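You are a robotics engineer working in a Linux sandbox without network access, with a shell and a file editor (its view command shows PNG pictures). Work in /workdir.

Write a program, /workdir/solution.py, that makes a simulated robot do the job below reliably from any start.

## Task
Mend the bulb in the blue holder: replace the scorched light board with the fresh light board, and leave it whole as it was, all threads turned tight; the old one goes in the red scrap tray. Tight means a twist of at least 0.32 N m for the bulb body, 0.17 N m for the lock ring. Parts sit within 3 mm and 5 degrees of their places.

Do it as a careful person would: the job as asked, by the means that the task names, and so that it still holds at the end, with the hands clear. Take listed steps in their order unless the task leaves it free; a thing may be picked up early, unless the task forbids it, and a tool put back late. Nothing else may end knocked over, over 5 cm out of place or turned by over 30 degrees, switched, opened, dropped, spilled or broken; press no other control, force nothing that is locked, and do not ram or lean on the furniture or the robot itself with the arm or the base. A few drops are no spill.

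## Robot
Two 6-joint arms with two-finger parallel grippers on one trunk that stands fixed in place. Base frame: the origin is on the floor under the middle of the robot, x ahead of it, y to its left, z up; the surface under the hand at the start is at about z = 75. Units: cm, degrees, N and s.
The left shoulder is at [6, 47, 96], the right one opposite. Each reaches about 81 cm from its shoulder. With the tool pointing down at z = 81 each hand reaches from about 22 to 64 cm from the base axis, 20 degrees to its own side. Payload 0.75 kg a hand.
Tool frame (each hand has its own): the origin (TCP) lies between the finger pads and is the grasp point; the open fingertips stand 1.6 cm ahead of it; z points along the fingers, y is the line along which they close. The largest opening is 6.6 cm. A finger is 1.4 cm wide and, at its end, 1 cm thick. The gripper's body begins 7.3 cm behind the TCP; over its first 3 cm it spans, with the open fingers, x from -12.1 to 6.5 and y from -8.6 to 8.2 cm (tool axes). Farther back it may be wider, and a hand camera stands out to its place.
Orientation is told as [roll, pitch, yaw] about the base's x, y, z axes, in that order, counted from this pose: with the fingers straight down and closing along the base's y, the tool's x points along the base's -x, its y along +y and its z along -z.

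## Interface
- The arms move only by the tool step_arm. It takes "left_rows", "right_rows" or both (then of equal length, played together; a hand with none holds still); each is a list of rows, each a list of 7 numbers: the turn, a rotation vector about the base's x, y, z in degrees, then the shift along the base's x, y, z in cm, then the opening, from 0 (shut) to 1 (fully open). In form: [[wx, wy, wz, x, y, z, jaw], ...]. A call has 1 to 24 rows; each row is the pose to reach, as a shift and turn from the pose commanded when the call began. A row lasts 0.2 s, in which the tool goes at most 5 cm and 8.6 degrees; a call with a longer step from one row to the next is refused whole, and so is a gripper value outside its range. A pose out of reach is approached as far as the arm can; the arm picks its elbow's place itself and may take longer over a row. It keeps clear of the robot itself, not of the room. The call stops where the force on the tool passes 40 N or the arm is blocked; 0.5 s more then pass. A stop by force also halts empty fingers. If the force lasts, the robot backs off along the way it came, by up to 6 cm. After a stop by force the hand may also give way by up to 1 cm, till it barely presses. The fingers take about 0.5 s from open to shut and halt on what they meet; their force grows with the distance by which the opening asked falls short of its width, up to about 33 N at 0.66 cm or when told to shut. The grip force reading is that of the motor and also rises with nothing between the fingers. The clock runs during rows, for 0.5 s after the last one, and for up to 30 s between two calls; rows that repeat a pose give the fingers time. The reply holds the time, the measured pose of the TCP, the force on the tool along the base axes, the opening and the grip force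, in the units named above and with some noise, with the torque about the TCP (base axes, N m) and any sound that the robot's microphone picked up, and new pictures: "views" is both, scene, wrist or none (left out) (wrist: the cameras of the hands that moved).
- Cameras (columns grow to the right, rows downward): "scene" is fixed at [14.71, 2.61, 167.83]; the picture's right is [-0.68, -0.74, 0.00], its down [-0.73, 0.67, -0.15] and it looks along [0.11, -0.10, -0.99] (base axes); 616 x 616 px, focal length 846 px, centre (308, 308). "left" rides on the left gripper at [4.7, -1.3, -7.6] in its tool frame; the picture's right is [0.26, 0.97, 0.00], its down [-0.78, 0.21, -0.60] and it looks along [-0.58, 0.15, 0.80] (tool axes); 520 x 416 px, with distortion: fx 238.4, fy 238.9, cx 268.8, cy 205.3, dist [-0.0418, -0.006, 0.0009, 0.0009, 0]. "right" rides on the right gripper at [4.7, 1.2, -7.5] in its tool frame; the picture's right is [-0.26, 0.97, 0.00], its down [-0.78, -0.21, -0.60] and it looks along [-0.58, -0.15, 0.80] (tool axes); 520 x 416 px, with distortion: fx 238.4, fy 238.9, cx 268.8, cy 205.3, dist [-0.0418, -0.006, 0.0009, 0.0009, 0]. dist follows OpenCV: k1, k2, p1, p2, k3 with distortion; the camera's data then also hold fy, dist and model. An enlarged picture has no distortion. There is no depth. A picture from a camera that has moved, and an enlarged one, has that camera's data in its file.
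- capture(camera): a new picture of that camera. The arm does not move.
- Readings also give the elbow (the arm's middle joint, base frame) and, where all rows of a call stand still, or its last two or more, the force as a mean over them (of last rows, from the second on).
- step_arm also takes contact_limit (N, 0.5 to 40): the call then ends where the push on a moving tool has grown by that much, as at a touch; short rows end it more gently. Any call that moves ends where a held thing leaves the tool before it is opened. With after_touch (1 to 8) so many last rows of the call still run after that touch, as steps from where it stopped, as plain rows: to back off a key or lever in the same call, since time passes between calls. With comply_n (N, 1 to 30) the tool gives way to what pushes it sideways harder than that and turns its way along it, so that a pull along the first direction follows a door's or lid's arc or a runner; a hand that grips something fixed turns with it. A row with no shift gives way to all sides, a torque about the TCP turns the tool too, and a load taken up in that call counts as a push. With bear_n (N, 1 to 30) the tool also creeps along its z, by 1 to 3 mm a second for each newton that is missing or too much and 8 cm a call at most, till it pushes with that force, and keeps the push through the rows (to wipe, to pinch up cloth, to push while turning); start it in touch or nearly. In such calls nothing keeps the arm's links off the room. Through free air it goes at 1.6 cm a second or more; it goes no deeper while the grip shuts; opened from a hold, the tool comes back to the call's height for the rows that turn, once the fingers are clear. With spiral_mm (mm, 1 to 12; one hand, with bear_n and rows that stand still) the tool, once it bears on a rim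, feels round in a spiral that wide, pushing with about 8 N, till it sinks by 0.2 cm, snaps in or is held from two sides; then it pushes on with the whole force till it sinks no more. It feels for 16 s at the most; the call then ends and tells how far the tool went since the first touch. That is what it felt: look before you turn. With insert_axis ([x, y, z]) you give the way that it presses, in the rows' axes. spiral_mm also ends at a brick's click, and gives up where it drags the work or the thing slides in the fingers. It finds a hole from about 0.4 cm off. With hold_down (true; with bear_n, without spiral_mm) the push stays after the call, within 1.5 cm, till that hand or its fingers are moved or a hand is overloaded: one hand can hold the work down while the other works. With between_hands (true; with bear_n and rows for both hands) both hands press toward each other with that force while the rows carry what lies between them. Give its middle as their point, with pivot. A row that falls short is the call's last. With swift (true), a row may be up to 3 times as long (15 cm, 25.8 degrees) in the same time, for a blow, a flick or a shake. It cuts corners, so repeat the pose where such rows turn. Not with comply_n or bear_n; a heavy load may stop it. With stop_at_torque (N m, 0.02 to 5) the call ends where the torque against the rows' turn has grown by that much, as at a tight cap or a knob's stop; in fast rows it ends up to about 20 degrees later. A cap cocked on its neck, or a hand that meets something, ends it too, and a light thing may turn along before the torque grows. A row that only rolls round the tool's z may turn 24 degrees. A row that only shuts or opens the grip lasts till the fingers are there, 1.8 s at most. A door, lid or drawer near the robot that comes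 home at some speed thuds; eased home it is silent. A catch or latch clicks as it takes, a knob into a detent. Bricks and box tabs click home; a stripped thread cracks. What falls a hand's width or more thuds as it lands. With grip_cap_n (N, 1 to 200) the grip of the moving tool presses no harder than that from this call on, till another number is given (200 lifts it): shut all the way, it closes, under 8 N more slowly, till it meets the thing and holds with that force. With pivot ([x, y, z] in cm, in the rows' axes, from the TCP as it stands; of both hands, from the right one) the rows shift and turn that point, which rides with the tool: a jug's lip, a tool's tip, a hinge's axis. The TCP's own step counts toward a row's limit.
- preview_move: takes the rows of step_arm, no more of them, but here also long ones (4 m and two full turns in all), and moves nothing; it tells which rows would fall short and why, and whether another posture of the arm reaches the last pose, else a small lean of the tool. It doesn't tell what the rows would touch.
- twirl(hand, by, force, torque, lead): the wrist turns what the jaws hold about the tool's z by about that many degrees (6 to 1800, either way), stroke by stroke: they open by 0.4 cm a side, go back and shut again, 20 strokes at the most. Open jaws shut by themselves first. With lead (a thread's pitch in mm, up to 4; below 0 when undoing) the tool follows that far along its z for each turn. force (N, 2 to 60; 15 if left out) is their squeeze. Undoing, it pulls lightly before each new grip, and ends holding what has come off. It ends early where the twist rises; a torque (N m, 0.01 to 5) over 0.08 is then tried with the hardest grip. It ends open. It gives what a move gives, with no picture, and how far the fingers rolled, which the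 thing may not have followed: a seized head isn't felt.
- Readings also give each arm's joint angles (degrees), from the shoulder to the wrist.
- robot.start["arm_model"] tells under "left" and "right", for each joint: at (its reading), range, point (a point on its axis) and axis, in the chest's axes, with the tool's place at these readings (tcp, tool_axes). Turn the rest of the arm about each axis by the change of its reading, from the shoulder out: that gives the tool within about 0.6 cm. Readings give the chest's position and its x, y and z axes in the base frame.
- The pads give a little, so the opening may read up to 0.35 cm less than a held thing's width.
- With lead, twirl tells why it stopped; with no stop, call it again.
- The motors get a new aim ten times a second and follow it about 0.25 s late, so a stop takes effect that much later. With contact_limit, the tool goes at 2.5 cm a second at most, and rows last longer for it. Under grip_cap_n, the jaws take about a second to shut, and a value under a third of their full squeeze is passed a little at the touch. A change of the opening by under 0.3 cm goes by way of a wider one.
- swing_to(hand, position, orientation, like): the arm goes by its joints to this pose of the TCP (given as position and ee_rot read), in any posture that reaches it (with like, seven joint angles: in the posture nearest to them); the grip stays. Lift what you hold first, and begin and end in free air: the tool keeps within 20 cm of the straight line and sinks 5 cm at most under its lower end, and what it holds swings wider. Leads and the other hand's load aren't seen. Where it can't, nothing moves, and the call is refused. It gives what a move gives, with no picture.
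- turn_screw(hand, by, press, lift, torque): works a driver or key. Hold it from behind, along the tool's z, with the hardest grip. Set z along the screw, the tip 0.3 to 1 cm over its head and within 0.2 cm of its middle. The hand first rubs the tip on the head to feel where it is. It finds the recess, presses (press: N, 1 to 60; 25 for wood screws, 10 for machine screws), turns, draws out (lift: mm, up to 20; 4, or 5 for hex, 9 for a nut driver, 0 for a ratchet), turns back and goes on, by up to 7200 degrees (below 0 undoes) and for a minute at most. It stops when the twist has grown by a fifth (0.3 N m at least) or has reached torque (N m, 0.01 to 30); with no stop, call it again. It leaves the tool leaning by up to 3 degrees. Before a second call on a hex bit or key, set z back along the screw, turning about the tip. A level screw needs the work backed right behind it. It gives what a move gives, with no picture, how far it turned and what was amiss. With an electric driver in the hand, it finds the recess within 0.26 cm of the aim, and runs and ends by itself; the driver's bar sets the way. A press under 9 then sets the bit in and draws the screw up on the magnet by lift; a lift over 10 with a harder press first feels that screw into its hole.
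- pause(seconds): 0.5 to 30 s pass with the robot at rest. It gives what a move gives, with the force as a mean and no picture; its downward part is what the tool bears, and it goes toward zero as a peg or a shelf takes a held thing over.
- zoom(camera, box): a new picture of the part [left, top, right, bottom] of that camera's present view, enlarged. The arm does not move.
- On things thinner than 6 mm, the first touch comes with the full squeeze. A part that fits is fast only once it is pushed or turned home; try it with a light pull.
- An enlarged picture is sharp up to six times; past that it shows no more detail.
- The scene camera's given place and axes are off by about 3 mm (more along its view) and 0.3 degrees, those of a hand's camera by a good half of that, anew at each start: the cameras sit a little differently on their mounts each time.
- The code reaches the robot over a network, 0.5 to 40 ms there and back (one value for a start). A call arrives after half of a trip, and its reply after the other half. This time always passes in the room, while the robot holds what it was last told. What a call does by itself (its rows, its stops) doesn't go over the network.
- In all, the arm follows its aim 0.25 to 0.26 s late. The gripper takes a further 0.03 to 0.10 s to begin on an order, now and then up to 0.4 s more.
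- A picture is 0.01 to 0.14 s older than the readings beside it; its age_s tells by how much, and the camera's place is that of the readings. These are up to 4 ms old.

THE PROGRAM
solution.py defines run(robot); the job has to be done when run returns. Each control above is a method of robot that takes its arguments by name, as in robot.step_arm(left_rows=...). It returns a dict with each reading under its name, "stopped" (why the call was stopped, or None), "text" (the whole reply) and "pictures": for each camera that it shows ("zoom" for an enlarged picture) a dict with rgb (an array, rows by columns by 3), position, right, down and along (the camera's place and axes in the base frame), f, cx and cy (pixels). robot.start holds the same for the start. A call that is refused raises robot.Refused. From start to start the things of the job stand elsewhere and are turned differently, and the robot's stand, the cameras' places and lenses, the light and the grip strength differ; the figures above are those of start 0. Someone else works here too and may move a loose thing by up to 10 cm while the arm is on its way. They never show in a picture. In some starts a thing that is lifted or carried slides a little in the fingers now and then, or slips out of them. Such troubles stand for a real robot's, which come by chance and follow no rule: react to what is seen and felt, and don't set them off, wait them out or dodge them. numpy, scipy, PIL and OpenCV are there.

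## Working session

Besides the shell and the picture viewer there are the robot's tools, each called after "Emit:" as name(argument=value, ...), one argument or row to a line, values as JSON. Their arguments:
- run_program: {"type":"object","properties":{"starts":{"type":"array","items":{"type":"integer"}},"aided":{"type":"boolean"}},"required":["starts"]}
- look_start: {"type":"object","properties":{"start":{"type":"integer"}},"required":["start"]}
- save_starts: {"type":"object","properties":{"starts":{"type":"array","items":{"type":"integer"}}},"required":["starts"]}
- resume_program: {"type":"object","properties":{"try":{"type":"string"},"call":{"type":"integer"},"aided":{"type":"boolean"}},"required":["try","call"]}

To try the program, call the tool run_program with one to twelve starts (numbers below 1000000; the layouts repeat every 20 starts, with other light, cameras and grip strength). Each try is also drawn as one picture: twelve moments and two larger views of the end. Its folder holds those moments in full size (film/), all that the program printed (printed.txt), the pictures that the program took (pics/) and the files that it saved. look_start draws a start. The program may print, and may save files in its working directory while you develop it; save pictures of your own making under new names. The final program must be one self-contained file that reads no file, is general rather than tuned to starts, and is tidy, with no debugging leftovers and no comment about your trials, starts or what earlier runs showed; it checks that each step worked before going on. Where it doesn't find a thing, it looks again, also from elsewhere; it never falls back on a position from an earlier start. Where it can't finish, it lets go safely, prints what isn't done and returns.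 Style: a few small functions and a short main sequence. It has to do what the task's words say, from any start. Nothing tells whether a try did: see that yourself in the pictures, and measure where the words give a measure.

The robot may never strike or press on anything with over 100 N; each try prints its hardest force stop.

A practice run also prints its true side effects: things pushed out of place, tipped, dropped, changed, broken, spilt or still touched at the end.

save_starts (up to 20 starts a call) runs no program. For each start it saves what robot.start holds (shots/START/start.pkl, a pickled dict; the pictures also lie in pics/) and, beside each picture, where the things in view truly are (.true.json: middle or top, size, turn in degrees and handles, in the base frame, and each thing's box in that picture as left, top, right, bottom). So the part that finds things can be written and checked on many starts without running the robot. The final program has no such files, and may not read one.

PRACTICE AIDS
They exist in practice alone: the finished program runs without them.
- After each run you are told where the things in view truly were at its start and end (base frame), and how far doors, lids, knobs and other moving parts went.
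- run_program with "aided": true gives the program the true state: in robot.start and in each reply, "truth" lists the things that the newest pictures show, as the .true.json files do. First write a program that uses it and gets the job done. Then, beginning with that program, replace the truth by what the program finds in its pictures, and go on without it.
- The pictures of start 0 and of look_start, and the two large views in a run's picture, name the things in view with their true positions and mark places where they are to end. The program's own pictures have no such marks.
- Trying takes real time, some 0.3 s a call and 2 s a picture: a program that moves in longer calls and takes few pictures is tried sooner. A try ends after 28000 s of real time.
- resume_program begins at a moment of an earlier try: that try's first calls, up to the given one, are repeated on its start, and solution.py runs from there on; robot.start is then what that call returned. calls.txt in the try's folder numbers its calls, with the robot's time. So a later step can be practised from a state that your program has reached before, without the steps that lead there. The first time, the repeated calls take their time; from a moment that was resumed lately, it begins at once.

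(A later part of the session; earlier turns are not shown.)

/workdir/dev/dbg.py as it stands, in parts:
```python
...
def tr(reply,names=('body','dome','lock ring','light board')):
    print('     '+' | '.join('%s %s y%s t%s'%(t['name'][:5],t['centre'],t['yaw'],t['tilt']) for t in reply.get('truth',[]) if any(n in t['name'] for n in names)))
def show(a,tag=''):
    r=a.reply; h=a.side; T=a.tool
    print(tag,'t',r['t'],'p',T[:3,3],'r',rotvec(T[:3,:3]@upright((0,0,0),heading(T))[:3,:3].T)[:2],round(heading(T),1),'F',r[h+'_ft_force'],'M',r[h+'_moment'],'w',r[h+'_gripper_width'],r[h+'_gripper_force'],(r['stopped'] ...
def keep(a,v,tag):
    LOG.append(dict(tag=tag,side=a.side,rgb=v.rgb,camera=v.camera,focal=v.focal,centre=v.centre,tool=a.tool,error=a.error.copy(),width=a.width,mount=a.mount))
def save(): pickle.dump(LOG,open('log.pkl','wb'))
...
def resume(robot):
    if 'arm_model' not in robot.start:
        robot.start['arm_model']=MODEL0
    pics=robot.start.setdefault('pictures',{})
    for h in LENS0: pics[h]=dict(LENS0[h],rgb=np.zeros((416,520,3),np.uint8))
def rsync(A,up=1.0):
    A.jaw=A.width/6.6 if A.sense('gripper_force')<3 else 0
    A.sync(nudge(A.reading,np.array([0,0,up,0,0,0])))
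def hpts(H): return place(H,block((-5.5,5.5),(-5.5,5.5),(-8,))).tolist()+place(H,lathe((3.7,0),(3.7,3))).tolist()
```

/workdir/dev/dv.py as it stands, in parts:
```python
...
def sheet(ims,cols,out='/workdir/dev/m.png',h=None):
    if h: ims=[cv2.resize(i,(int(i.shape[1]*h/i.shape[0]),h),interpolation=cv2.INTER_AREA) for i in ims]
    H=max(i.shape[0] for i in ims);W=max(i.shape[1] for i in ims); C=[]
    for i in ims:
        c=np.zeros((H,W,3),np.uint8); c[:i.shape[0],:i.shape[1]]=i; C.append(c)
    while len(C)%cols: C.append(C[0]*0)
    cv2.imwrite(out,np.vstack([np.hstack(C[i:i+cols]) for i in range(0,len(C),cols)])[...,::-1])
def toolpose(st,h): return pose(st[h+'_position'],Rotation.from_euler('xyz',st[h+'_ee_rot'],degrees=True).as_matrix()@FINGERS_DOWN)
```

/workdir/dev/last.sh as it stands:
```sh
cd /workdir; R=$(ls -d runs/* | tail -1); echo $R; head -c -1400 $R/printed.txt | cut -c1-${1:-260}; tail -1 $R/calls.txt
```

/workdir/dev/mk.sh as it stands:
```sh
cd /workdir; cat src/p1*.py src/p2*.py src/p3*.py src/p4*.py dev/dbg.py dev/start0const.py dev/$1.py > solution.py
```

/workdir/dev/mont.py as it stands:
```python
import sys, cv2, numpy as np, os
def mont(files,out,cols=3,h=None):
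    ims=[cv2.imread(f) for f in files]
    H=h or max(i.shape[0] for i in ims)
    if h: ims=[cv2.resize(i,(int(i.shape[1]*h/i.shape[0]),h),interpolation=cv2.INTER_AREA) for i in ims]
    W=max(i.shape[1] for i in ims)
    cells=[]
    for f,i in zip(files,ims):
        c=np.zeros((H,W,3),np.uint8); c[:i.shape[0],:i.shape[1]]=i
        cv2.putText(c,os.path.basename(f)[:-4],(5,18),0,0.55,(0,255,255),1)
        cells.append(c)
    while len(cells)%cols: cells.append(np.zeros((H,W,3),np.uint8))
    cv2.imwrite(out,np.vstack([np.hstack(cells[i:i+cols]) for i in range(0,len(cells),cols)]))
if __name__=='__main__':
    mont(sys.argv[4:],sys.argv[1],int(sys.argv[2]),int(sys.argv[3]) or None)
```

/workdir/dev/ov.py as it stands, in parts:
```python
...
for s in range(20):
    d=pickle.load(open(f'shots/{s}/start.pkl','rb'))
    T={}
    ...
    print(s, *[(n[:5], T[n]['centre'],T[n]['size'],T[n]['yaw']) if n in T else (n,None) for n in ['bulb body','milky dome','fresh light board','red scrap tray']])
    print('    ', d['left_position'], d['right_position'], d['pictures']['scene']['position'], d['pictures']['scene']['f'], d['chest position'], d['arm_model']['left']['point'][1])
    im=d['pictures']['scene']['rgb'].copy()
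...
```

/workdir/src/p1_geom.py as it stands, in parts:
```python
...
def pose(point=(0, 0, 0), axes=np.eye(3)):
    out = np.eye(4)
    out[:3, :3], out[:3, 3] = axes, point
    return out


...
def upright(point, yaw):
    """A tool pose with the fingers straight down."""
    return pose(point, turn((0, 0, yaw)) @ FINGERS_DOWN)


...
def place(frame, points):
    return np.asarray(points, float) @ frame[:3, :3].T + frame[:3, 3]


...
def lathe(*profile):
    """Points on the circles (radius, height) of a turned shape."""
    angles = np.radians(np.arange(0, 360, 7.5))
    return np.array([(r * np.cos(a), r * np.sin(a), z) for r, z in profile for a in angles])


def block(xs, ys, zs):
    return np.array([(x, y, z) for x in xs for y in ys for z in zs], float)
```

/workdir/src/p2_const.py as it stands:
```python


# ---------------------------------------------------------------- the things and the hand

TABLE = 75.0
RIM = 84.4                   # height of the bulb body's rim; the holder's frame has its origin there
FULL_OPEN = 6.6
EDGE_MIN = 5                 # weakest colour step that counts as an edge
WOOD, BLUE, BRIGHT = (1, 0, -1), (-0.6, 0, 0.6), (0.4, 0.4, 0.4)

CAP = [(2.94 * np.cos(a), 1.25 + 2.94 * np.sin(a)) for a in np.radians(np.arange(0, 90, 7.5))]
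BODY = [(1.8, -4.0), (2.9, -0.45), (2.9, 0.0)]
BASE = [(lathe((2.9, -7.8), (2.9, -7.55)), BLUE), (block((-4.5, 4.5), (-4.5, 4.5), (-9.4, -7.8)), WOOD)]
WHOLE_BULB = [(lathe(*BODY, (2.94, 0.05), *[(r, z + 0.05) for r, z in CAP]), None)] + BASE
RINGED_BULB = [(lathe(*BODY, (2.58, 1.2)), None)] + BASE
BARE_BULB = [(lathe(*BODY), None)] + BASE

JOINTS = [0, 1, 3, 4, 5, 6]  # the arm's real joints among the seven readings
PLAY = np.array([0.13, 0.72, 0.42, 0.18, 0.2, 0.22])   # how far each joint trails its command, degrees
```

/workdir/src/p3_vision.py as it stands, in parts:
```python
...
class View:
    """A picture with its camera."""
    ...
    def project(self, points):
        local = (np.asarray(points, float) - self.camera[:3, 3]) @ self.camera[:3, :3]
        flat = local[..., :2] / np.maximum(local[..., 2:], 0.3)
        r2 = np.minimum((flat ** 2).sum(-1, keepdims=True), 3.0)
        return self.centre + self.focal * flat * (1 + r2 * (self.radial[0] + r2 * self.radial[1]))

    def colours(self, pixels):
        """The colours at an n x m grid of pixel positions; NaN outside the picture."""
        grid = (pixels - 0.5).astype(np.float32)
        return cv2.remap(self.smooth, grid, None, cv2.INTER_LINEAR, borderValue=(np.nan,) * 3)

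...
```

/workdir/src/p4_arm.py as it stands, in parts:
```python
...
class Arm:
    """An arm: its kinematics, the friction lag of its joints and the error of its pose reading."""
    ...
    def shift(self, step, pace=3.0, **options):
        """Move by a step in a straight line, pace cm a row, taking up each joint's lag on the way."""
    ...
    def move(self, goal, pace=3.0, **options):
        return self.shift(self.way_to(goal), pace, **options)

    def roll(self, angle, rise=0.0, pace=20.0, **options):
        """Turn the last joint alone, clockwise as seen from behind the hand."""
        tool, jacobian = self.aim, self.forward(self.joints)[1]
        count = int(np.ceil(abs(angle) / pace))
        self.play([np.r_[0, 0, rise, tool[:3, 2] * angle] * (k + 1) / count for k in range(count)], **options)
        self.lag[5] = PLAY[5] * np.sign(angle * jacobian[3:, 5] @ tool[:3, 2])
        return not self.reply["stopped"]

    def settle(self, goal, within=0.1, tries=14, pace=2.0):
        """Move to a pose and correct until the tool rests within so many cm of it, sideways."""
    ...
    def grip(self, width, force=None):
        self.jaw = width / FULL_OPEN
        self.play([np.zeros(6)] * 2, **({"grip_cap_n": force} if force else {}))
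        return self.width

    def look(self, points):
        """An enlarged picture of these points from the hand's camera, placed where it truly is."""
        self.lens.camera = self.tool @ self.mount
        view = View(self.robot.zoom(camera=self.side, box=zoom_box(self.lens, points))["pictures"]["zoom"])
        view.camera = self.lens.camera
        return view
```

Emit:
resume_program(
  try="012_start0",
  call=175,
  aided=true,
)

```text
start 0: the program ran to its end; ended at 229 s after 67 calls; force stops 0; side effects: mend ring is still touched; picture: runs/014_start0/film.png
truly, at the start (base frame, cm): bulb body middle [36.0, -4.5, 80.8], turned -90.0 degrees; fresh light board middle [33.1, -18.3, 76.1], turned 46.0 degrees; milky dome middle [36.0, -4.5, 86.6], turned -90.0 degrees; red scrap tray top [39.3, 11.3, 75.4], turned -108.0 degrees; red scrap tray middle [39.3, 11.3, 76.1], turned -108.0 degrees; spring stand iron plug middle [53.7, -14.0, 80.1], turned 90.0 degrees; iron strip switch middle [53.6, -2.5, 78.1], turned to -12.0 degrees (shut -12.0, open 12.0); short stand iron plug middle [53.7, -8.0, 80.1], turned 90.0 degrees; empty bulb housing middle [60.1, 22.8, 76.9], turned 71.0 degrees; worn green sponge middle [66.8, 3.8, 78.0]; spring stand iron cord middle [67.1, -4.8, 78.0]; teal sponge middle [69.7, 11.4, 78.3]; short stand iron cord middle [68.1, -6.3, 77.1]; bottle cap middle [76.6, 10.8, 91.3], turned -90.0 degrees; spare led board middle [72.0, -0.1, 79.3], turned -93.0 degrees; flux brush middle [69.1, -8.9, 77.0], turned -85.0 degrees
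truly, at the end (base frame, cm): bulb body middle [36.0, -4.5, 80.8], turned -90.0 degrees; fresh light board middle [33.1, -18.3, 76.1], turned 46.0 degrees; lock ring middle [36.0, -4.5, 84.9], turned 172.0 degrees; milky dome middle [26.9, -12.1, 77.1], turned -88.0 degrees; scorched light board middle [36.0, -4.5, 85.1], turned -90.0 degrees; red scrap tray top [39.3, 11.3, 75.4], turned -108.0 degrees; red scrap tray middle [39.3, 11.3, 76.1], turned -108.0 degrees; short stand iron plug middle [53.7, -8.0, 80.1], turned 90.0 degrees; iron strip switch middle [53.6, -2.5, 78.1], turned to -12.0 degrees (shut -12.0, open 12.0); spring stand iron plug middle [53.7, -14.0, 80.1], turned 90.0 degrees; worn green sponge middle [66.8, 3.8, 78.0]; spring stand iron cord middle [67.1, -4.8, 78.0]; teal sponge middle [69.7, 11.4, 78.3]; short stand iron cord middle [68.1, -6.3, 77.1]; flux brush middle [69.1, -8.9, 77.0], turned -85.0 degrees; desoldering pump middle [65.6, 32.5, 76.3], turned -173.0 degrees
truly, parts that move: iron strip switch turns from -12 (shut) to 12 (open) degrees: -12 at the start, -12 to -12 on the way, -12 at the end
 lock  [36.0, -4.5, 84.9] y-123.0 t0
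turn t 220.2 p [36.02 -4.45 86.35] r [-0.07 -0.02] 175.8 F [-4.2, -7.1, 0.1] M [0.2, -0.13, 0.01] w 5.07 32.8  
     bulb  [36.0, -4.5, 80.8] y-90.0 t0 | lock  [36.0, -4.5, 84.9] y-143.0 t0
turn t 220.9 p [36.02 -4.44 86.34] r [-0.01 -0.05] 167.8 F [-5.6, -7.0, -0.7] M [0.28, -0.08, 0.02] w 5.07 32.9  
     bulb  [36.0, -4.5, 80.8] y-90.0 t0 | lock  [36.0, -4.5, 84.9] y-151.0 t0
turn t 221.6 p [36.02 -4.44 86.34] r [-0.18  0.  ] 159.5 F [-5.9, -8.8, -0.2] M [0.58, -0.32, 0.0] w 5.07 33.1  
     bulb  [36.0, -4.5, 80.8] y-90.0 t0 | lock  [36.0, -4.5, 84.9] y-159.0 t0
turn t 222.3 p [36.03 -4.43 86.34] r [-0.11  0.02] 152.1 F [-0.9, -2.3, 0.6] M [0.18, 0.07, 0.13] w 5.07 33.0  
     bulb  [36.0, -4.5, 80.8] y-90.0 t0 | lock  [36.0, -4.5, 84.9] y-166.0 t0
turn t 223.1 p [36.02 -4.43 86.34] r [-0.18  0.02] 144.8 F [-4.3, -6.1, 0.6] M [0.37, -0.11, 0.19] w 5.07 33.0  
     bulb  [36.0, -4.5, 80.8] y-90.0 t0 | lock  [36.0, -4.5, 84.9] y-174.0 t0
turn t 223.8 p [36.02 -4.44 86.34] r [-0.18 -0.02] 137.5 F [-5.3, -6.6, 0.6] M [0.41, -0.18, 0.27] w 5.07 33.0  
     bulb  [36.0, -4.5, 80.8] y-90.0 t0 | lock  [36.0, -4.5, 84.9] y179.0 t0
turn t 224.5 p [36.02 -4.44 86.33] r [-0.29 -0.14] 130.8 F [-3.4, -5.8, 0.2] M [0.28, -0.11, 0.5] w 5.07 33.3  
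     bulb  [36.0, -4.5, 80.8] y-90.0 t0 | lock  [36.0, -4.5, 84.9] y172.0 t0
turn t 225.2 p [35.88 -4.28 86.35] r [-0.01 -0.  ] 122.5 F [0.7, 0.8, 0.2] M [-0.16, -0.02, 0.52] w 5.08 32.9  
     bulb  [36.0, -4.5, 80.8] y-90.0 t0 | lock  [36.0, -4.5, 84.9] y172.0 t0
turn t 225.9 p [35.92 -4.29 86.38] r [-0.15 -0.14] 115.7 F [-0.9, -2.4, 0.0] M [0.06, 0.05, 0.67] w 5.0 30.8  
     bulb  [36.0, -4.5, 80.8] y-90.0 t0 | lock  [36.0, -4.5, 84.9] y172.0 t0
turn t 226.6 p [35.83 -4.01 86.38] r [ 0.13 -0.36] 108.8 F [-0.5, 0.3, 0.2] M [-0.08, 0.29, 0.82] w 5.04 32.8  
     bulb  [36.0, -4.5, 80.8] y-90.0 t0 | lock  [36.0, -4.5, 84.9] y172.0 t0
turn t 227.3 p [35.87 -3.66 86.35] r [ 0.86 -0.71] 100.3 F [5.3, 6.6, -2.0] M [0.09, 0.23, 0.75] w 5.01 30.8  
     bulb  [36.0, -4.5, 80.8] y-90.0 t0 | lock  [36.0, -4.5, 84.9] y172.0 t0
turn t 228.1 p [35.91 -3.47 86.37] r [ 1.09 -1.01] 95.3 F [6.8, 9.1, -2.1] M [0.21, 0.03, 1.17] w 4.99 30.1  
     bulb  [36.0, -4.5, 80.8] y-90.0 t0 | lock  [36.0, -4.5, 84.9] y172.0 t0
turn t 229.3 p [36.09 -3.17 86.41] r [ 1.77 -1.49] 86.8 F [6.6, 10.0, -6.9] M [0.92, -0.43, 1.05] w 4.76 31.8  
     bulb  [36.0, -4.5, 80.8] y-90.0 t0 | lock  [36.0, -4.5, 84.9] y172.0 t0
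```

```bash
cd /workdir && sh dev/last.sh 200
```

```text
runs/014_start0
board in t 157.5 p [36.04 -4.44 86.32] r [ 0.29 -0.2 ] 0.1 F [1.6, 1.3, 11.7] M [-0.28, 0.16, 0.05] w 1.13 19.6  {'heard': 'snap'}
ring grip t 168.1 p [ 26.2  -21.54  77.03] r [ 0.   -0.01] -0.1 F [0.2, 0.8, 1.1] M [-0.04, 0.06, 0.02] w 5.09 18.9  
     lock  [26.2, -21.6, 75.7] y-40.0 t0
over t 181.4 p [36.04 -4.54 87.41] r [0.02 0.23] -145.1 F [-3.0, -3.7, 0.6] M [0.03, -0.05, -0.03] w 5.09 18.8  
     lock  [36.0, -4.6, 85.8] y171.0 t3
   down t 182.5 p [36.01 -4.63 86.97] r [-0.12  0.25] -145.1 F [0.4, -0.2, 1.7] M [-0.15, 0.13, 0.0] w 5.09 18.9  
     lock  [35.9, -4.7, 85.4] y171.0 t3
   down t 183.4 p [36.   -4.62 86.82] r [-0.12  0.25] -145.1 F [0.4, 0.2, 5.1] M [-0.11, 0.07, -0.01] w 5.09 19.7  
     lock  [35.9, -4.7, 85.3] y171.0 t3
   down t 184.4 p [36.   -4.47 86.73] r [0.14 0.06] -145.0 F [0.5, 1.7, 5.2] M [-0.19, 0.03, -0.05] w 5.1 18.6  
     lock  [36.0, -4.5, 85.2] y174.0 t0
   down t 185.1 p [36.01 -4.45 86.71] r [ 0.19 -0.02] -145.0 F [3.0, 3.9, 11.8] M [-0.22, 0.03, 0.04] w 5.1 19.4  
     lock  [36.0, -4.5, 85.2] y174.0 t0
turn t 185.8 p [36.01 -4.45 86.69] r [ 0.34 -0.01] -164.1 F [0.9, 0.9, 8.3] M [-0.13, -0.15, 0.09] w 5.1 19.3  
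     lock  [36.0, -4.5, 85.1] y155.0 t0
turn t 186.7 p [36.03 -4.46 86.68] r [0.34 0.05] 175.8 F [1.5, 2.5, 9.8] M [-0.13, -0.07, 0.1] w 5.1 19.0  
     lock  [36.0, -4.5, 85.1] y135.0 t0
turn t 187.7 p [36.04 -4.45 86.64] r [ 0.43 -0.12] 135.6 F [0.5, 2.2, 7.2] M [0.0, 0.04, 0.07] w 5.09 18.4  
     lock  [36.0, -4.5, 85.1] y95.0 t0
turn t 189.0 p [36.04 -4.47 86.56] r [ 0.41 -0.16] 55.8 F [0.5, 1.5, 8.0] M [-0.22, -0.09, 0.12] w 5.09 18.5  
     lock  [36.0, -4.5, 85.1] y15.0 t0
turn t 190.3 p [36.04 -4.47 86.52] r [ 0.42 -0.2 ] -24.2 F [1.7, 3.5, 9.8] M [-0.23, 0.04, 0.14] w 5.09 19.2  
     lock  [36.0, -4.5, 85.1] y-64.0 t0
turn t 191.6 p [36.05 -4.47 86.47] r [ 0.31 -0.09] -104.1 F [-0.8, 0.1, 4.7] M [-0.06, -0.23, 0.05] w 5.09 18.7  
     lock  [36.0, -4.5, 85.0] y-144.0 t0
turn t 207.4 p [36.02 -4.49 86.41] r [ 0.08 -0.06] 56.0 F [2.1, 2.5, -2.1] M [0.07, -0.2, 0.04] w 5.11 22.7  
     lock  [36.0, -4.5, 85.0] y57.0 t0
turn t 209.5 p [36.02 -4.45 86.34] r [ 0.19 -0.16] -104.1 F [3.4, 4.4, 0.3] M [-0.16, 0.0, 0.05] w 5.11 22.7  
     lock  [36.0, -4.5, 84.9] y-103.0 t0
calls now
turn t 219.5 p [36.02 -4.45 86.36] r [-0.03 -0.05] -164.5 F [-3.0, -4.7, 0.6] M [0.1, 0.01, -0.01] w 5.07 32.8  
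     bulb  [36.0, -4.5, 80.8] y-90.0 t0 | lock  [36.0, -4.5, 84.9] y-123.0 t0
turn t 220.2 p [36.02 -4.45 86.35] r [-0.07 -0.02] 175.8 F [-4.2, -7.1, 0.1] M [0.2, -0.13, 0.01] w 5.07 32.8  
     bulb  [36.0, -4.5, 80.8] y-90.0 t0 | lock  [36.0, -4.5, 84.9] y-143.0 t0
turn t 220.9 p [36.02 -4.44 86.34] r [-0.01 -0.05] 167.8 F [-5.6, -7.0, -0.7] M [0.28, -0.08, 0.02] w 5.07 32.9  
     bulb  [36.0, -4.5, 80.8] y-90.0 t0 | lock  [36.0, -4.5, 84.9] y-151.0 t0
turn t 221.6 p [36.02 -4.44 86.34] r [-0.18  0.  ] 159.5 F [-5.9, -8.8, -0.2] M [0.58, -0.32, 0.0] w 5.07 33.1  
     bulb  [36.0, -4.5, 80.8] y-90.0 t0 | lock  [36.0, -4.5, 84.9] y-159.0 t0
turn t 222.3 p [36.03 -4.43 86.34] r [-0.11  0.02] 152.1 F [-0.9, -2.3, 0.6] M [0.18, 0.07, 0.13] w 5.07 33.0  
     bulb  [36.0, -4.5, 80.8] y-90.0 t0 | lock  [36.0, -4.5, 84.9] y-166.0 t0
turn t 223.1 p [36.02 -4.43 86.34] r [-0.18  0.02] 144.8 F [-4.3, -6.1, 0.6] M [0.37, -0.11, 0.19] w 5.07 33.0  
     bulb  [36.0, -4.5, 80.8] y-90.0 t0 | lock  [36.0, -4.5, 84.9] y-174.0 t0
turn t 223.8 p [36.02 -4.44 86.34] r [-0.18 -0.02] 137.5 F [-5.3, -6.6, 0.6] M [0.41, -0.18, 0.27] w 5.07 33.
242 229.3 s step_arm
```

```bash
cd /workdir && cat > dev/e13.py <<'E'
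def run(robot):
    resume(robot)
    A=Arm(robot,'right'); H=pose((36,-4.5,RIM)); at=lambda z,yaw=0,dx=0,dy=0:upright((36+dx,-4.5+dy,z),yaw)
    E=np.array([0.03,0.55,-0.47,-3.3,-5.75,2.1]); A.error=E.copy()
    A.grip(6.6); A.move(at(90,130)); rsync(A,3); A.roll(130); A.settle(at(92),.2); keep(A,A.look(hpts(H)),'ringed 92')
    D=(26.9,-12.1)
    A.move(upright((*D,92),0)); A.error[:3]+=(-.15,-.1,0)
    A.settle(upright((*D,85),0),.15); keep(A,A.look(place(pose((*D,75)),lathe((4.5,0),(4.5,4)))),'dome parked')
    A.settle(upright((*D,81),0),.15); keep(A,A.look(place(pose((*D,75)),lathe((4.5,0),(4.5,4)))),'dome parked')
    A.settle(upright((*D,77),0),.1,pace=1); A.grip(0,20); show(A,'dome grip'); tr(A.reply,['dome'])
    A.move(upright((*D,92),0)); A.error=E.copy(); A.move(at(92)); keep(A,A.look(hpts(H)),'dome over'); tr(A.reply,['dome'])
    for dx,dy in [(0,0),(0,.2),(.2,0),(0,-.3),(-.3,0),(0,0)]:
        A.settle(at(88.3,0,dx,dy),.06,pace=1); print('--- offset',dx,dy); show(A,'at'); tr(A.reply,['dome'])
        for d in (1.5,.3,.3):
            A.shift(np.array([0,0,-d,0,0,0]),.15); show(A,'   down'); tr(A.reply,['dome'])
        A.shift(np.array([0,0,2.,0,0,0]),.3); show(A,'   up')
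    save()
E
sh dev/mk.sh e13; grep -n "224.5" runs/014_start0/calls.txt
```

```text
236:236 224.5 s step_arm
```

Emit:
resume_program(
  try="014_start0",
  call=236,
  aided=true,
)

```text
start 0: the program ran to its end; ended at 300 s after 67 calls; force stops 0; side effects: none; picture: runs/015_start0/film.png
truly, at the start (base frame, cm): bulb body middle [36.0, -4.5, 80.8], turned -90.0 degrees; fresh light board middle [33.1, -18.3, 76.1], turned 46.0 degrees; milky dome middle [36.0, -4.5, 86.6], turned -90.0 degrees; red scrap tray top [39.3, 11.3, 75.4], turned -108.0 degrees; red scrap tray middle [39.3, 11.3, 76.1], turned -108.0 degrees; spring stand iron plug middle [53.7, -14.0, 80.1], turned 90.0 degrees; iron strip switch middle [53.6, -2.5, 78.1], turned to -12.0 degrees (shut -12.0, open 12.0); short stand iron plug middle [53.7, -8.0, 80.1], turned 90.0 degrees; empty bulb housing middle [60.1, 22.8, 76.9], turned 71.0 degrees; worn green sponge middle [66.8, 3.8, 78.0]; spring stand iron cord middle [67.1, -4.8, 78.0]; teal sponge middle [69.7, 11.4, 78.3]; short stand iron cord middle [68.1, -6.3, 77.1]; bottle cap middle [76.6, 10.8, 91.3], turned -90.0 degrees; spare led board middle [72.0, -0.1, 79.3], turned -93.0 degrees; flux brush middle [69.1, -8.9, 77.0], turned -85.0 degrees
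truly, at the end (base frame, cm): bulb body middle [36.0, -4.5, 80.8], turned -90.0 degrees; fresh light board middle [33.1, -18.3, 76.1], turned 46.0 degrees; lock ring middle [36.0, -4.5, 84.9], turned 170.0 degrees; milky dome middle [27.6, -2.5, 77.1], turned -82.0 degrees; scorched light board middle [36.0, -4.5, 85.0], turned -89.0 degrees; red scrap tray top [39.3, 11.3, 75.4], turned -108.0 degrees; red scrap tray middle [39.3, 11.3, 76.1], turned -108.0 degrees; short stand iron plug middle [53.7, -8.0, 80.1], turned 90.0 degrees; iron strip switch middle [53.6, -2.5, 78.1], turned to -12.0 degrees (shut -12.0, open 12.0); spring stand iron plug middle [53.7, -14.0, 80.1], turned 90.0 degrees; empty bulb housing middle [60.1, 22.8, 76.9], turned 71.0 degrees; worn green sponge middle [66.8, 3.8, 78.0]; spring stand iron cord middle [67.1, -4.8, 78.0]; teal sponge middle [69.7, 11.4, 78.3]; short stand iron cord middle [68.1, -6.3, 77.1]; flux brush middle [69.1, -8.9, 77.0], turned -85.0 degrees
truly, parts that move: iron strip switch turns from -12 (shut) to 12 (open) degrees: -12 at the start, -12 to -12 on the way, -12 at the end
6, -2.5, 77.1] y-82.0 t0
   down t 271.3 p [36.11 -4.5  87.79] r [ 0.85 -0.67] 0.6 F [-4.0, -5.8, 21.2] M [-0.43, 0.2, 0.0] w 0.0 6.1  
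     milky [27.6, -2.5, 77.1] y-82.0 t0
   up t 273.2 p [36.33 -4.28 89.9 ] r [ 1.38 -1.09] 0.2 F [0.6, 1.9, -3.2] M [0.18, -0.06, -0.04] w 0.0 6.0  
--- offset 0 -0.3
at t 274.9 p [36.01 -4.76 88.37] r [ 0.3  -0.11] -0.1 F [-5.0, -6.3, 0.6] M [-0.12, 0.01, 0.04] w 0.0 6.9  
     milky [27.6, -2.5, 77.1] y-82.0 t0
   down t 277.4 p [36.   -4.67 87.8 ] r [ 1.01 -0.02] -0.2 F [-1.4, -0.8, 17.7] M [-0.35, 0.06, 0.09] w 0.0 5.9  
     milky [27.6, -2.5, 77.1] y-82.0 t0
   down t 278.3 p [36.   -4.67 87.8 ] r [ 1.1  -0.11] -0.1 F [-2.9, -4.1, 19.0] M [-0.41, 0.07, 0.06] w 0.0 6.5  
     milky [27.6, -2.5, 77.1] y-82.0 t0
   down t 279.2 p [36.   -4.67 87.8 ] r [ 1.2  -0.21] -0.0 F [-4.3, -6.2, 23.8] M [-0.42, 0.09, 0.0] w 0.0 6.2  
     milky [27.6, -2.5, 77.1] y-82.0 t0
   up t 281.1 p [36.15 -4.57 89.29] r [ 1.49 -0.4 ] 0.1 F [2.3, 1.8, -3.1] M [0.21, -0.05, -0.02] w 0.0 6.3  
--- offset -0.3 0
at t 282.8 p [35.66 -4.49 88.31] r [-0.18 -0.02] -0.3 F [-5.0, -7.2, -0.1] M [0.05, -0.16, 0.03] w 0.0 6.1  
     milky [27.6, -2.5, 77.1] y-82.0 t0
   down t 285.3 p [35.56 -4.57 87.78] r [ 0.23 -0.13] -0.4 F [-2.3, -2.3, 17.8] M [-0.35, 0.01, -0.02] w 0.0 6.4  
     milky [27.6, -2.5, 77.1] y-82.0 t0
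   down t 286.2 p [35.55 -4.53 87.77] r [ 0.23 -0.13] -0.4 F [-10.9, -13.3, 27.4] M [-0.33, -0.16, 0.01] w 0.0 6.2  
     milky [27.6, -2.5, 77.1] y-82.0 t0
   down t 287.2 p [35.57 -4.5  87.76] r [ 0.33 -0.13] -0.4 F [-9.4, -13.7, 30.7] M [-0.46, -0.12, 0.0] w 0.0 6.7  
     milky [27.6, -2.5, 77.1] y-82.0 t0
   up t 289.1 p [35.52 -4.53 88.46] r [-0.34  0.57] -0.6 F [-4.4, -4.5, -1.8] M [0.17, -0.06, -0.03] w 0.0 5.7  
--- offset 0 0
at t 293.5 p [35.98 -4.46 88.24] r [0.1  0.29] -0.1 F [6.3, 7.7, -1.0] M [-0.01, 0.03, 0.01] w 0.0 5.9  
     milky [27.6, -2.5, 77.1] y-82.0 t0
   down t 296.1 p [35.99 -4.51 87.77] r [ 0.7  -0.31] -0.0 F [-0.6, -0.6, 16.0] M [-0.33, 0.07, 0.04] w 0.0 6.0  
     milky [27.6, -2.5, 77.1] y-82.0 t0
   down t 297.0 p [35.98 -4.48 87.76] r [ 0.7  -0.31] -0.0 F [-5.4, -8.8, 29.5] M [-0.51, 0.06, 0.05] w 0.0 6.4  
     milky [27.6, -2.5, 77.1] y-82.0 t0
   down t 297.9 p [35.98 -4.46 87.75] r [ 0.8  -0.41] -0.0 F [-9.0, -12.7, 30.6] M [-0.4, -0.06, 0.01] w 0.0 6.6  
     milky [27.6, -2.5, 77.1] y-82.0 t0
   up t 299.8 p [35.99 -4.45 88.49] r [0.11 0.28] -0.2 F [0.9, 1.1, 0.5] M [-0.08, 0.11, 0.01] w 0.0 6.2
```

```bash
cd /workdir && sh dev/last.sh 200 | cut -c1-175; R=$(ls -d runs/* | tail -1); python3 dev/mont.py dev/m.png 4 330 $(ls $R/pics/*zoom*.png | tail -4)
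```

```text
runs/015_start0
dome grip t 241.1 p [ 26.78 -12.32  76.87] r [-0.51  0.2 ] 0.0 F [-1.5, -2.2, 1.3] M [0.06, -0.03, -0.01] w 0.0 6.4  
     milky [27.6, -2.5, 77.1] y-82.0 t0
     milky [27.6, -2.5, 77.1] y-82.0 t0
--- offset 0 0
at t 245.6 p [36.   -4.52 88.3 ] r [-0.1  -0.01] -0.1 F [0.8, 0.5, 2.8] M [-0.15, 0.11, 0.0] w 0.0 6.9  
     milky [27.6, -2.5, 77.1] y-82.0 t0
   down t 248.1 p [35.99 -4.43 87.79] r [ 0.3  -0.41] -0.0 F [-0.8, -2.2, 17.9] M [-0.37, 0.14, 0.05] w 0.0 6.2  
     milky [27.6, -2.5, 77.1] y-82.0 t0
   down t 249.0 p [35.98 -4.43 87.78] r [ 0.5  -0.61] -0.0 F [-1.7, -3.7, 19.3] M [-0.38, 0.09, 0.02] w 0.0 6.0  
     milky [27.6, -2.5, 77.1] y-82.0 t0
   down t 249.9 p [35.98 -4.4  87.77] r [ 0.68 -0.6 ] 0.2 F [-10.2, -13.7, 32.0] M [-0.46, 0.08, 0.06] w 0.0 6.3  
     milky [27.6, -2.5, 77.1] y-82.0 t0
   up t 251.9 p [35.88 -4.41 88.12] r [-0.12  0.1 ] 0.1 F [-4.2, -4.9, -1.7] M [0.14, -0.1, -0.02] w 0.0 6.1  
--- offset 0 0.2
at t 258.3 p [35.95 -4.33 88.31] r [-0.21  0.1 ] 0.0 F [-6.0, -7.5, -0.6] M [0.15, -0.08, -0.02] w 0.0 6.1  
     milky [27.6, -2.5, 77.1] y-82.0 t0
   down t 260.9 p [35.99 -4.32 87.81] r [ 0.4  -0.41] -0.0 F [-1.1, -1.7, 16.8] M [-0.39, 0.15, 0.03] w 0.0 5.9  
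     milky [27.6, -2.5, 77.1] y-82.0 t0
   down t 261.8 p [35.99 -4.29 87.8 ] r [ 0.3  -0.31] -0.0 F [-10.1, -13.8, 26.2] M [-0.21, -0.14, 0.05] w 0.0 6.5  
     milky [27.6, -2.5, 77.1] y-82.0 t0
   down t 262.7 p [36.   -4.24 87.75] r [ 0.4  -0.31] -0.0 F [-9.3, -13.6, 29.1] M [-0.49, 0.09, 0.01] w 0.0 6.3  
     milky [27.6, -2.5, 77.1] y-82.0 t0
   up t 264.7 p [35.98 -4.29 88.44] r [-0.31  0.3 ] 0.0 F [-4.2, -5.0, -0.9] M [0.17, -0.07, -0.02] w 0.0 6.7  
--- offset 0.2 0
at t 266.9 p [36.15 -4.47 88.27] r [ 0.29 -0.1 ] 0.0 F [6.4, 9.4, -1.1] M [-0.07, 0.15, -0.03] w 0.0 5.9  
     milky [27.6, -2.5, 77.1] y-82.0 t0
   down t 269.4 p [36.1 -4.5 87.8] r [ 0.55 -0.48] 0.5 F [-0.9, -2.4, 16.6] M [-0.34, 0.16, 0.03] w 0.0 6.3  
     milky [27.6, -2.5, 77.1] y-82.0 t0
   down t 270.4 p [36.1 -4.5 87.8] r [ 0.66 -0.58] 0.5 F [-1.6, -4.6, 18.6] M [-0.34, 0.19, 0.04] w 0.0 6.5  
     milky [27.6, -2.5, 77.1] y-82.0 t0
   down t 271.3 p [36.11 -4.5  87.79] r [ 0.85 -0.67] 0.6 F [-4.0, -5.8, 21.2] M [-0.43, 0.2, 0.0] w 0.0 6.1  
     milky [27.6, -2.5, 77.1] y-82.0 t0
   up t 273.2 p [36.33 -4.28 89.9 ] r [ 1.38 -1.09] 0.2 F [0.6, 1.9, -3.2] M [0.18, -0.06, -0.04] w 0.0 6.0  
--- offset 0 -0.3
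at t 274.9 p [36.01 -4.76 88.37] r [ 0.3  -0.11] -0.1 F [-5.0, -6.3, 0.6] M [-0.12, 0.01, 0.04] w 0.0 6.9  
     milky [27.6, -2.5, 77.1] y-82.0 t0
   down t 277.4 p [36.   -4.67 87.8 ] r [ 1.01 -0.02] -0.2 F [-1.4, -0.8, 17.7] M [-0.35, 0.06, 0.09] w 0.0 5.9  
     milky [27.6, -2.5, 77.1] y-82.0 t0
   down t 278.3 p [36.   -4.67 87.8 ] r [ 1.1  -0.11] -0.1 F [-2.9, -4.1, 19.0] M [-0.41, 0.07, 0.06] w 0.0 6.5  
     milky [27.6, -2.5, 77.1] y-82.0 t0
   down t 279.2 p [36.   -4.67 87.8 ] r [ 1.2  -0.21] -0.0 F [-4.3, -6.2, 23.8] M [-0.42, 0.09, 0.0] w 0.0 6.2  
     milky [27.6, -2.5, 77.1] y-82.0 t0
   up t 281.1 p [36.15 -4.57 89.29] r [ 1.49 -0.4 ] 0.1 F [2.3, 1.8, -3.1] M [0.21, -0.05, -0.02] w 0.0 6.3  
--- offset -0.3 0
at t 282.8 p [35.66 -4.49 88.31] r [-0.18 -0.02] -0.3 F [-5
303 299.8 s step_arm
```

View /workdir/dev/m.png

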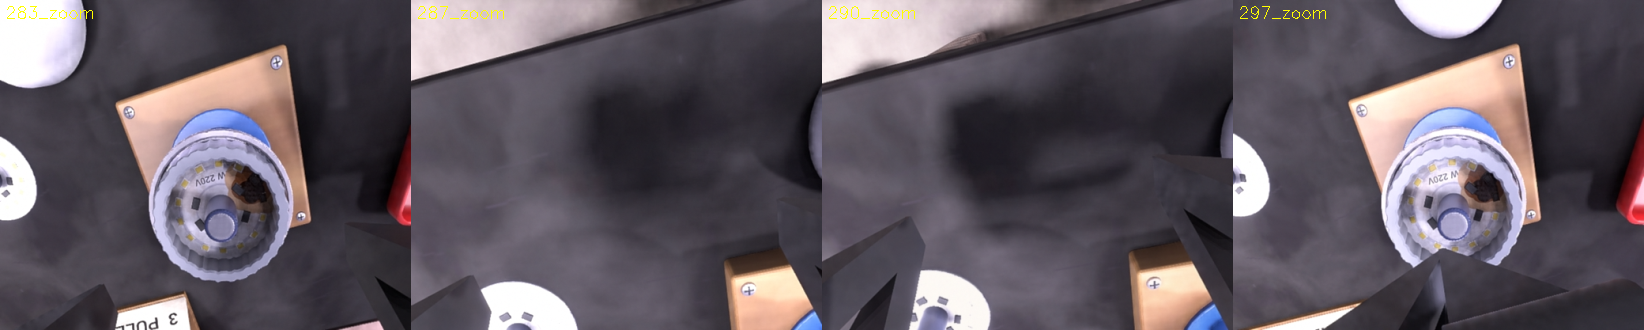

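```bash
cd /workdir && cat > dev/b1.py <<'E'
exec(open('/workdir/dev/dv.py').read())
import os
def topdown(view,lo,hi,z,k=8):
    xs=np.arange(hi[0],lo[0],-1/k); ys=np.arange(hi[1],lo[1],-1/k)
    P=np.stack([*np.meshgrid(xs,ys,indexing='ij'),np.full((len(xs),len(ys)),z)],-1)
    return np.nan_to_num(view.colours(view.project(P))).astype(np.uint8)
ims=[]
for s in range(20):
    st=pickle.load(open(f'shots/{s}/start.pkl','rb')); p=st['pictures']['scene']; v=View(p)
    T=json.load(open(glob.glob(f'shots/{s}/pics/*scene*.true.json')[0]))['things']
    h=[t for t in T if t['name'] in('bulb body','milky dome')]
    H=np.array(h[0]['centre']) if h else np.array([36,0,0])
    print(s,H[:2],np.array(p['position']),np.array(p['along']),round(p['f']),v.size,np.array(st['left_position']),np.array(st['right_position']))
    im=topdown(v,H[:2]-(24,32),H[:2]+(24,32),75,6); cv2.putText(im,str(s),(3,20),0,.7,(0,255,0),2); ims.append(im)
sheet(ims,4)
E
python3 dev/b1.py
```

```text
0 [36.  -4.5] [ 14.71   2.61 167.83] [ 0.11 -0.1  -0.99] 846 [616 616] [ 34.45   7.48 100.09] [ 35.4  -21.98 104.76]
1 [36.   0.5] [ -0.66  10.34 161.14] [ 0.35 -0.16 -0.92] 846 [616 616] [ 32.9   12.83 104.82] [ 27.47  -8.91 107.56]
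2 [41.   0.5] [ 45.61   6.33 168.9 ] [-0.2   0.01 -0.98] 826 [616 616] [ 31.34  16.42 109.15] [ 33.64 -10.6  100.2 ]
3 [31.  -4.5] [ 13.29   7.59 166.88] [ 0.14 -0.13 -0.98] 846 [616 616] [ 33.26  11.57 100.19] [ 31.64 -15.72 108.15]
4 [36.   0.5] [ 10.47  23.99 165.48] [ 0.14 -0.3  -0.94] 846 [616 616] [ 32.78  13.07 102.36] [ 32.8  -12.84 100.23]
5 [36.  -4.5] [ 14.86  -5.38 169.02] [ 0.06  0.09 -0.99] 793 [616 616] [ 33.3   11.75 100.23] [ 30.86 -17.25 110.72]
6 [46.  -4.5] [ 58.97  -2.23 167.1 ] [-0.33 -0.05 -0.94] 846 [616 616] [ 27.26   9.63 106.94] [ 31.01 -16.95 105.18]
7 [46.  -4.5] [ 48.32  11.24 168.99] [-0.12 -0.21 -0.97] 846 [616 616] [ 26.91  10.58 108.39] [ 31.23 -16.44 110.25]
8 [36.  -9.5] [ 33.74 -13.48 166.01] [-0.11  0.13 -0.99] 846 [616 616] [ 28.36   5.3  106.79] [ 28.35 -21.2  112.08]
9 [36.   0.5] [ 49.76  10.06 166.38] [-0.29 -0.17 -0.94] 751 [616 616] [ 31.56  15.86 108.55] [ 33.36 -11.35 100.21]
10 [31.  -4.5] [  7.56 -15.24 164.5 ] [ 0.18  0.17 -0.97] 670 [616 616] [ 33.64  10.57 100.17] [ 37.05 -19.19 103.02]
11 [46.  -9.5] [ 58.07 -12.65 164.16] [-0.33  0.07 -0.94] 846 [616 616] [ 28.43   4.97 107.46] [ 34.63 -23.35 106.89]
12 [31.  -9.5] [-11.23 -12.73 197.02] [ 0.31  0.06 -0.95] 846 [616 616] [ 35.19   0.87 100.04] [ 31.51 -27.4  111.33]
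13 [31.  -4.5] [ -0.67 -27.4  165.9 ] [ 0.24  0.32 -0.91] 836 [616 616] [ 33.56  10.81 100.15] [ 38.58 -29.32 109.06]
14 [31.  -9.5] [ 21.33 -22.92 167.1 ] [-0.05  0.22 -0.98] 834 [616 616] [ 28.33   5.43 104.27] [ 31.84 -27.11 111.97]
15 [36.   0.5] [ 37.49  -5.05 169.06] [-0.17  0.09 -0.98] 846 [616 616] [ 32.5   13.93 105.17] [ 37.26 -18.76 100.25]
16 [41.  -9.5] [ 50.93   8.8  164.49] [-0.24 -0.24 -0.94] 846 [616 616] [ 34.97   3.72 100.08] [ 35.48 -22.   105.24]
17 [31.  -4.5] [  2.93  -8.49 165.77] [ 0.28  0.03 -0.96] 791 [616 616] [ 33.57  10.82 100.22] [ 33.7  -24.73 110.82]
18 [41.   5.5] [ 32.84  15.13 170.49] [-0.11 -0.13 -0.99] 770 [616 616] [ 30.72  17.52 107.12] [ 28.13  -6.29 106.86]
19 [36.   5.5] [  3.56   0.69 164.23] [ 0.27  0.1  -0.96] 840 [616 616] [ 29.93  18.9  112.03] [ 35.14  -2.87 100.01]
```

View /workdir/dev/m.png

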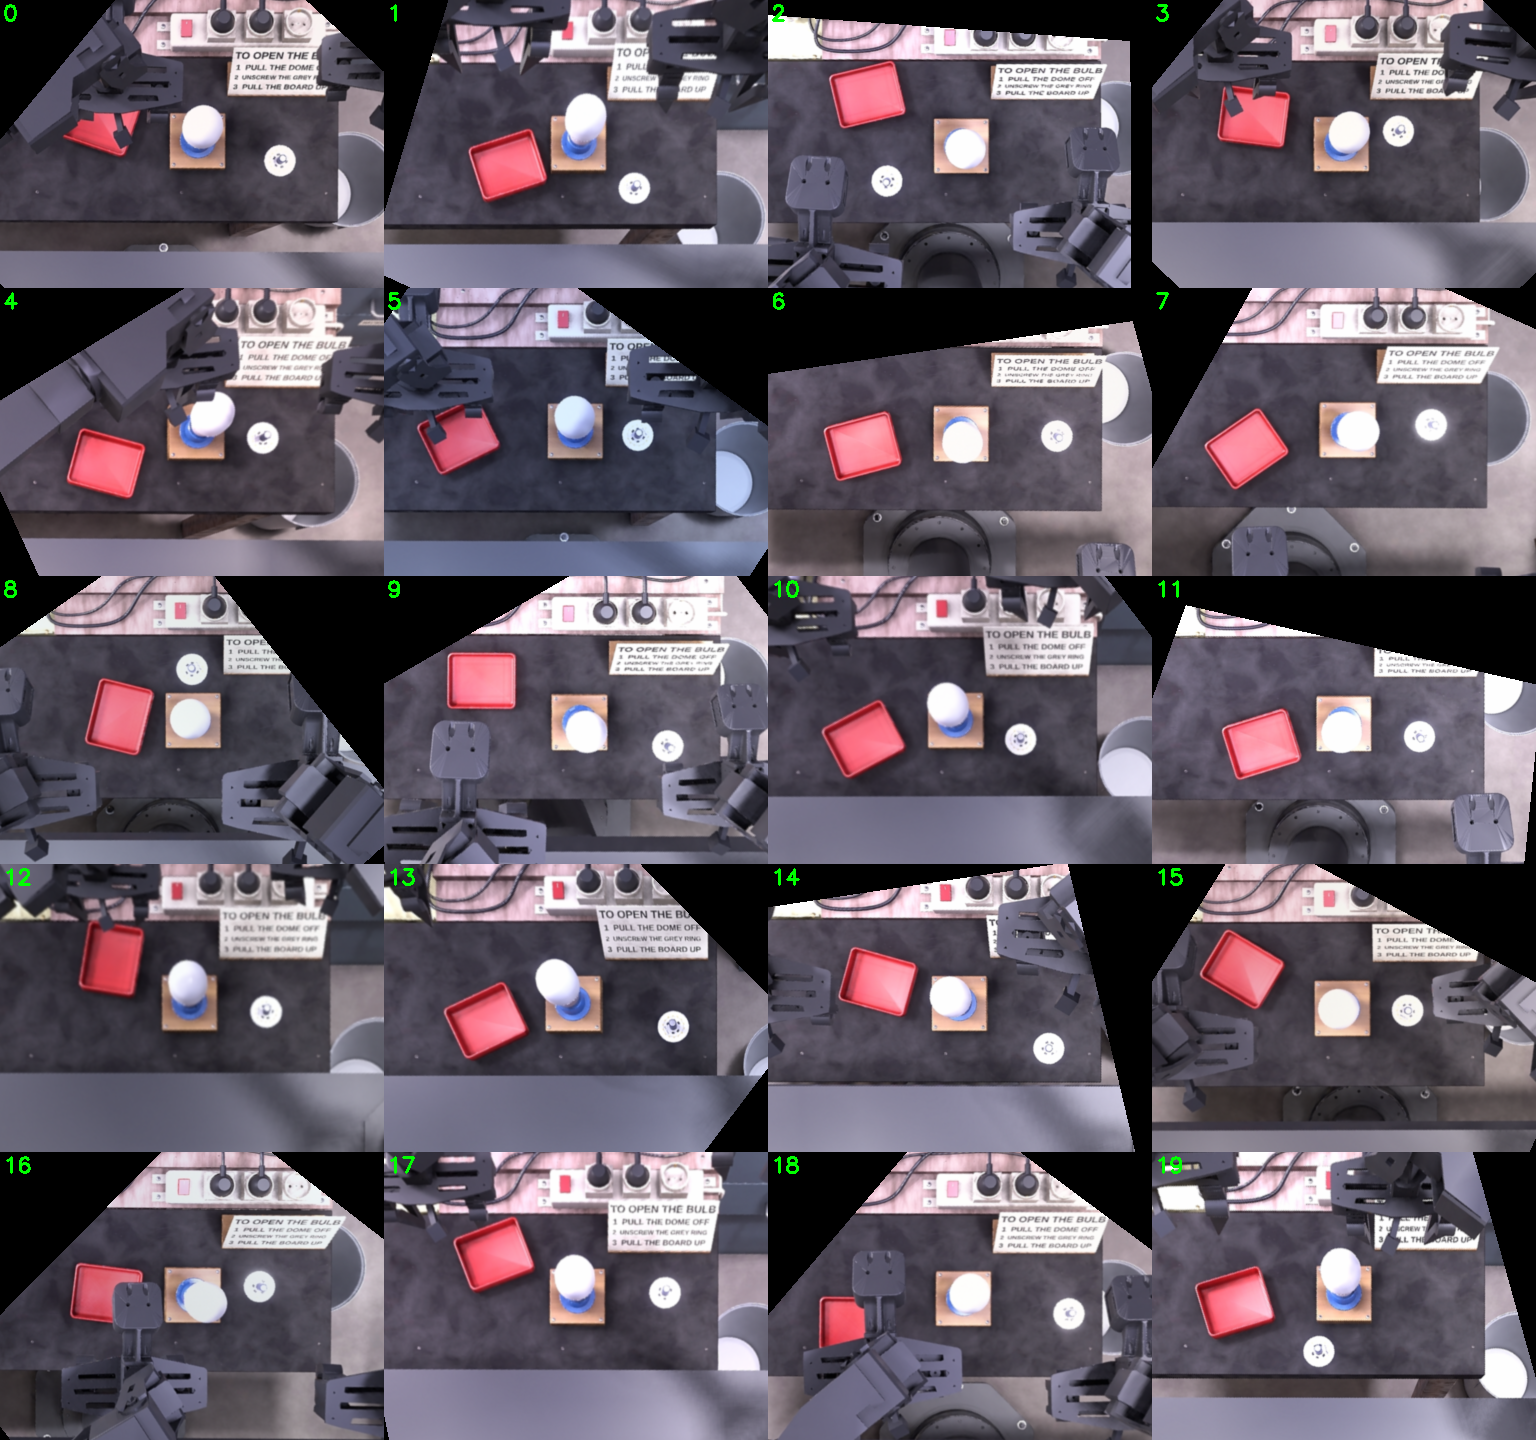

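```bash
cd /workdir && cat >> dev/dv.py <<'E'
exec(open('/workdir/src/p2_const.py').read())
def logview(e):
    v=View(dict(rgb=e['rgb'],position=[0,0,0],right=[1,0,0],down=[0,1,0],along=[0,0,1],f=e['focal'][0],fy=e['focal'][1],cx=e['centre'][0],cy=e['centre'][1])); v.camera=e['camera']; return v
def logs(*runs):
    out=[]
    for r in runs: out+=pickle.load(open(glob.glob(f'/workdir/runs/{r}_*/log.pkl')[0],'rb'))
    return out
def hull(im,view,pts,c=(255,0,0),k=1):
    cv2.polylines(im,[cv2.convexHull(np.clip(view.project(pts)*k,-2e4,2e4).astype(np.int32))],True,c,1,cv2.LINE_AA)
E
cat > dev/b2.py <<'E'
exec(open('/workdir/dev/dv.py').read())
L=logs('009','012','013','014')
print([(i,e['tag']) for i,e in enumerate(L)])
def fingers(T,w):
    return [place(T,np.r_[block((-.7,.7),(s*w/2,s*(w/2+.6)),(1.6,)),block((-2.2,2.2),(s*w/2,s*(w/2+2.2)),(-5.5,))]) for s in (-1,1)]
ims=[]
for e in L:
    if e['tag'] in('fingers','dome held','ring held','board held','held','bare 88.5 z'):
        v=logview(e); im=v.rgb.copy(); im=(255*(im/255.)**.6).astype(np.uint8)
        for f in fingers(e['tool'],e['width']): hull(im,v,f)
        ims.append(im)
sheet(ims,4,h=320)
E
python3 dev/b2.py
```

```text
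[(0, 'align'), (1, 'fingers'), (2, 'fingers'), (3, 'align'), (4, 'align'), (5, 'dome gripped'), (6, 'dome held'), (7, 'align'), (8, 'align'), (9, 'ring held'), (10, 'ring held'), (11, 'ring parked'), (12, 'bare 91'), (13, 'bare 91 z'), (14, 'bare 88.5 z'), (15, 'bare 86.2 z'), (16, 'board held'), (17, 'empty'), (18, 'empty'), (19, 'held'), (20, 'ring over'), (21, 'ring over')]
```

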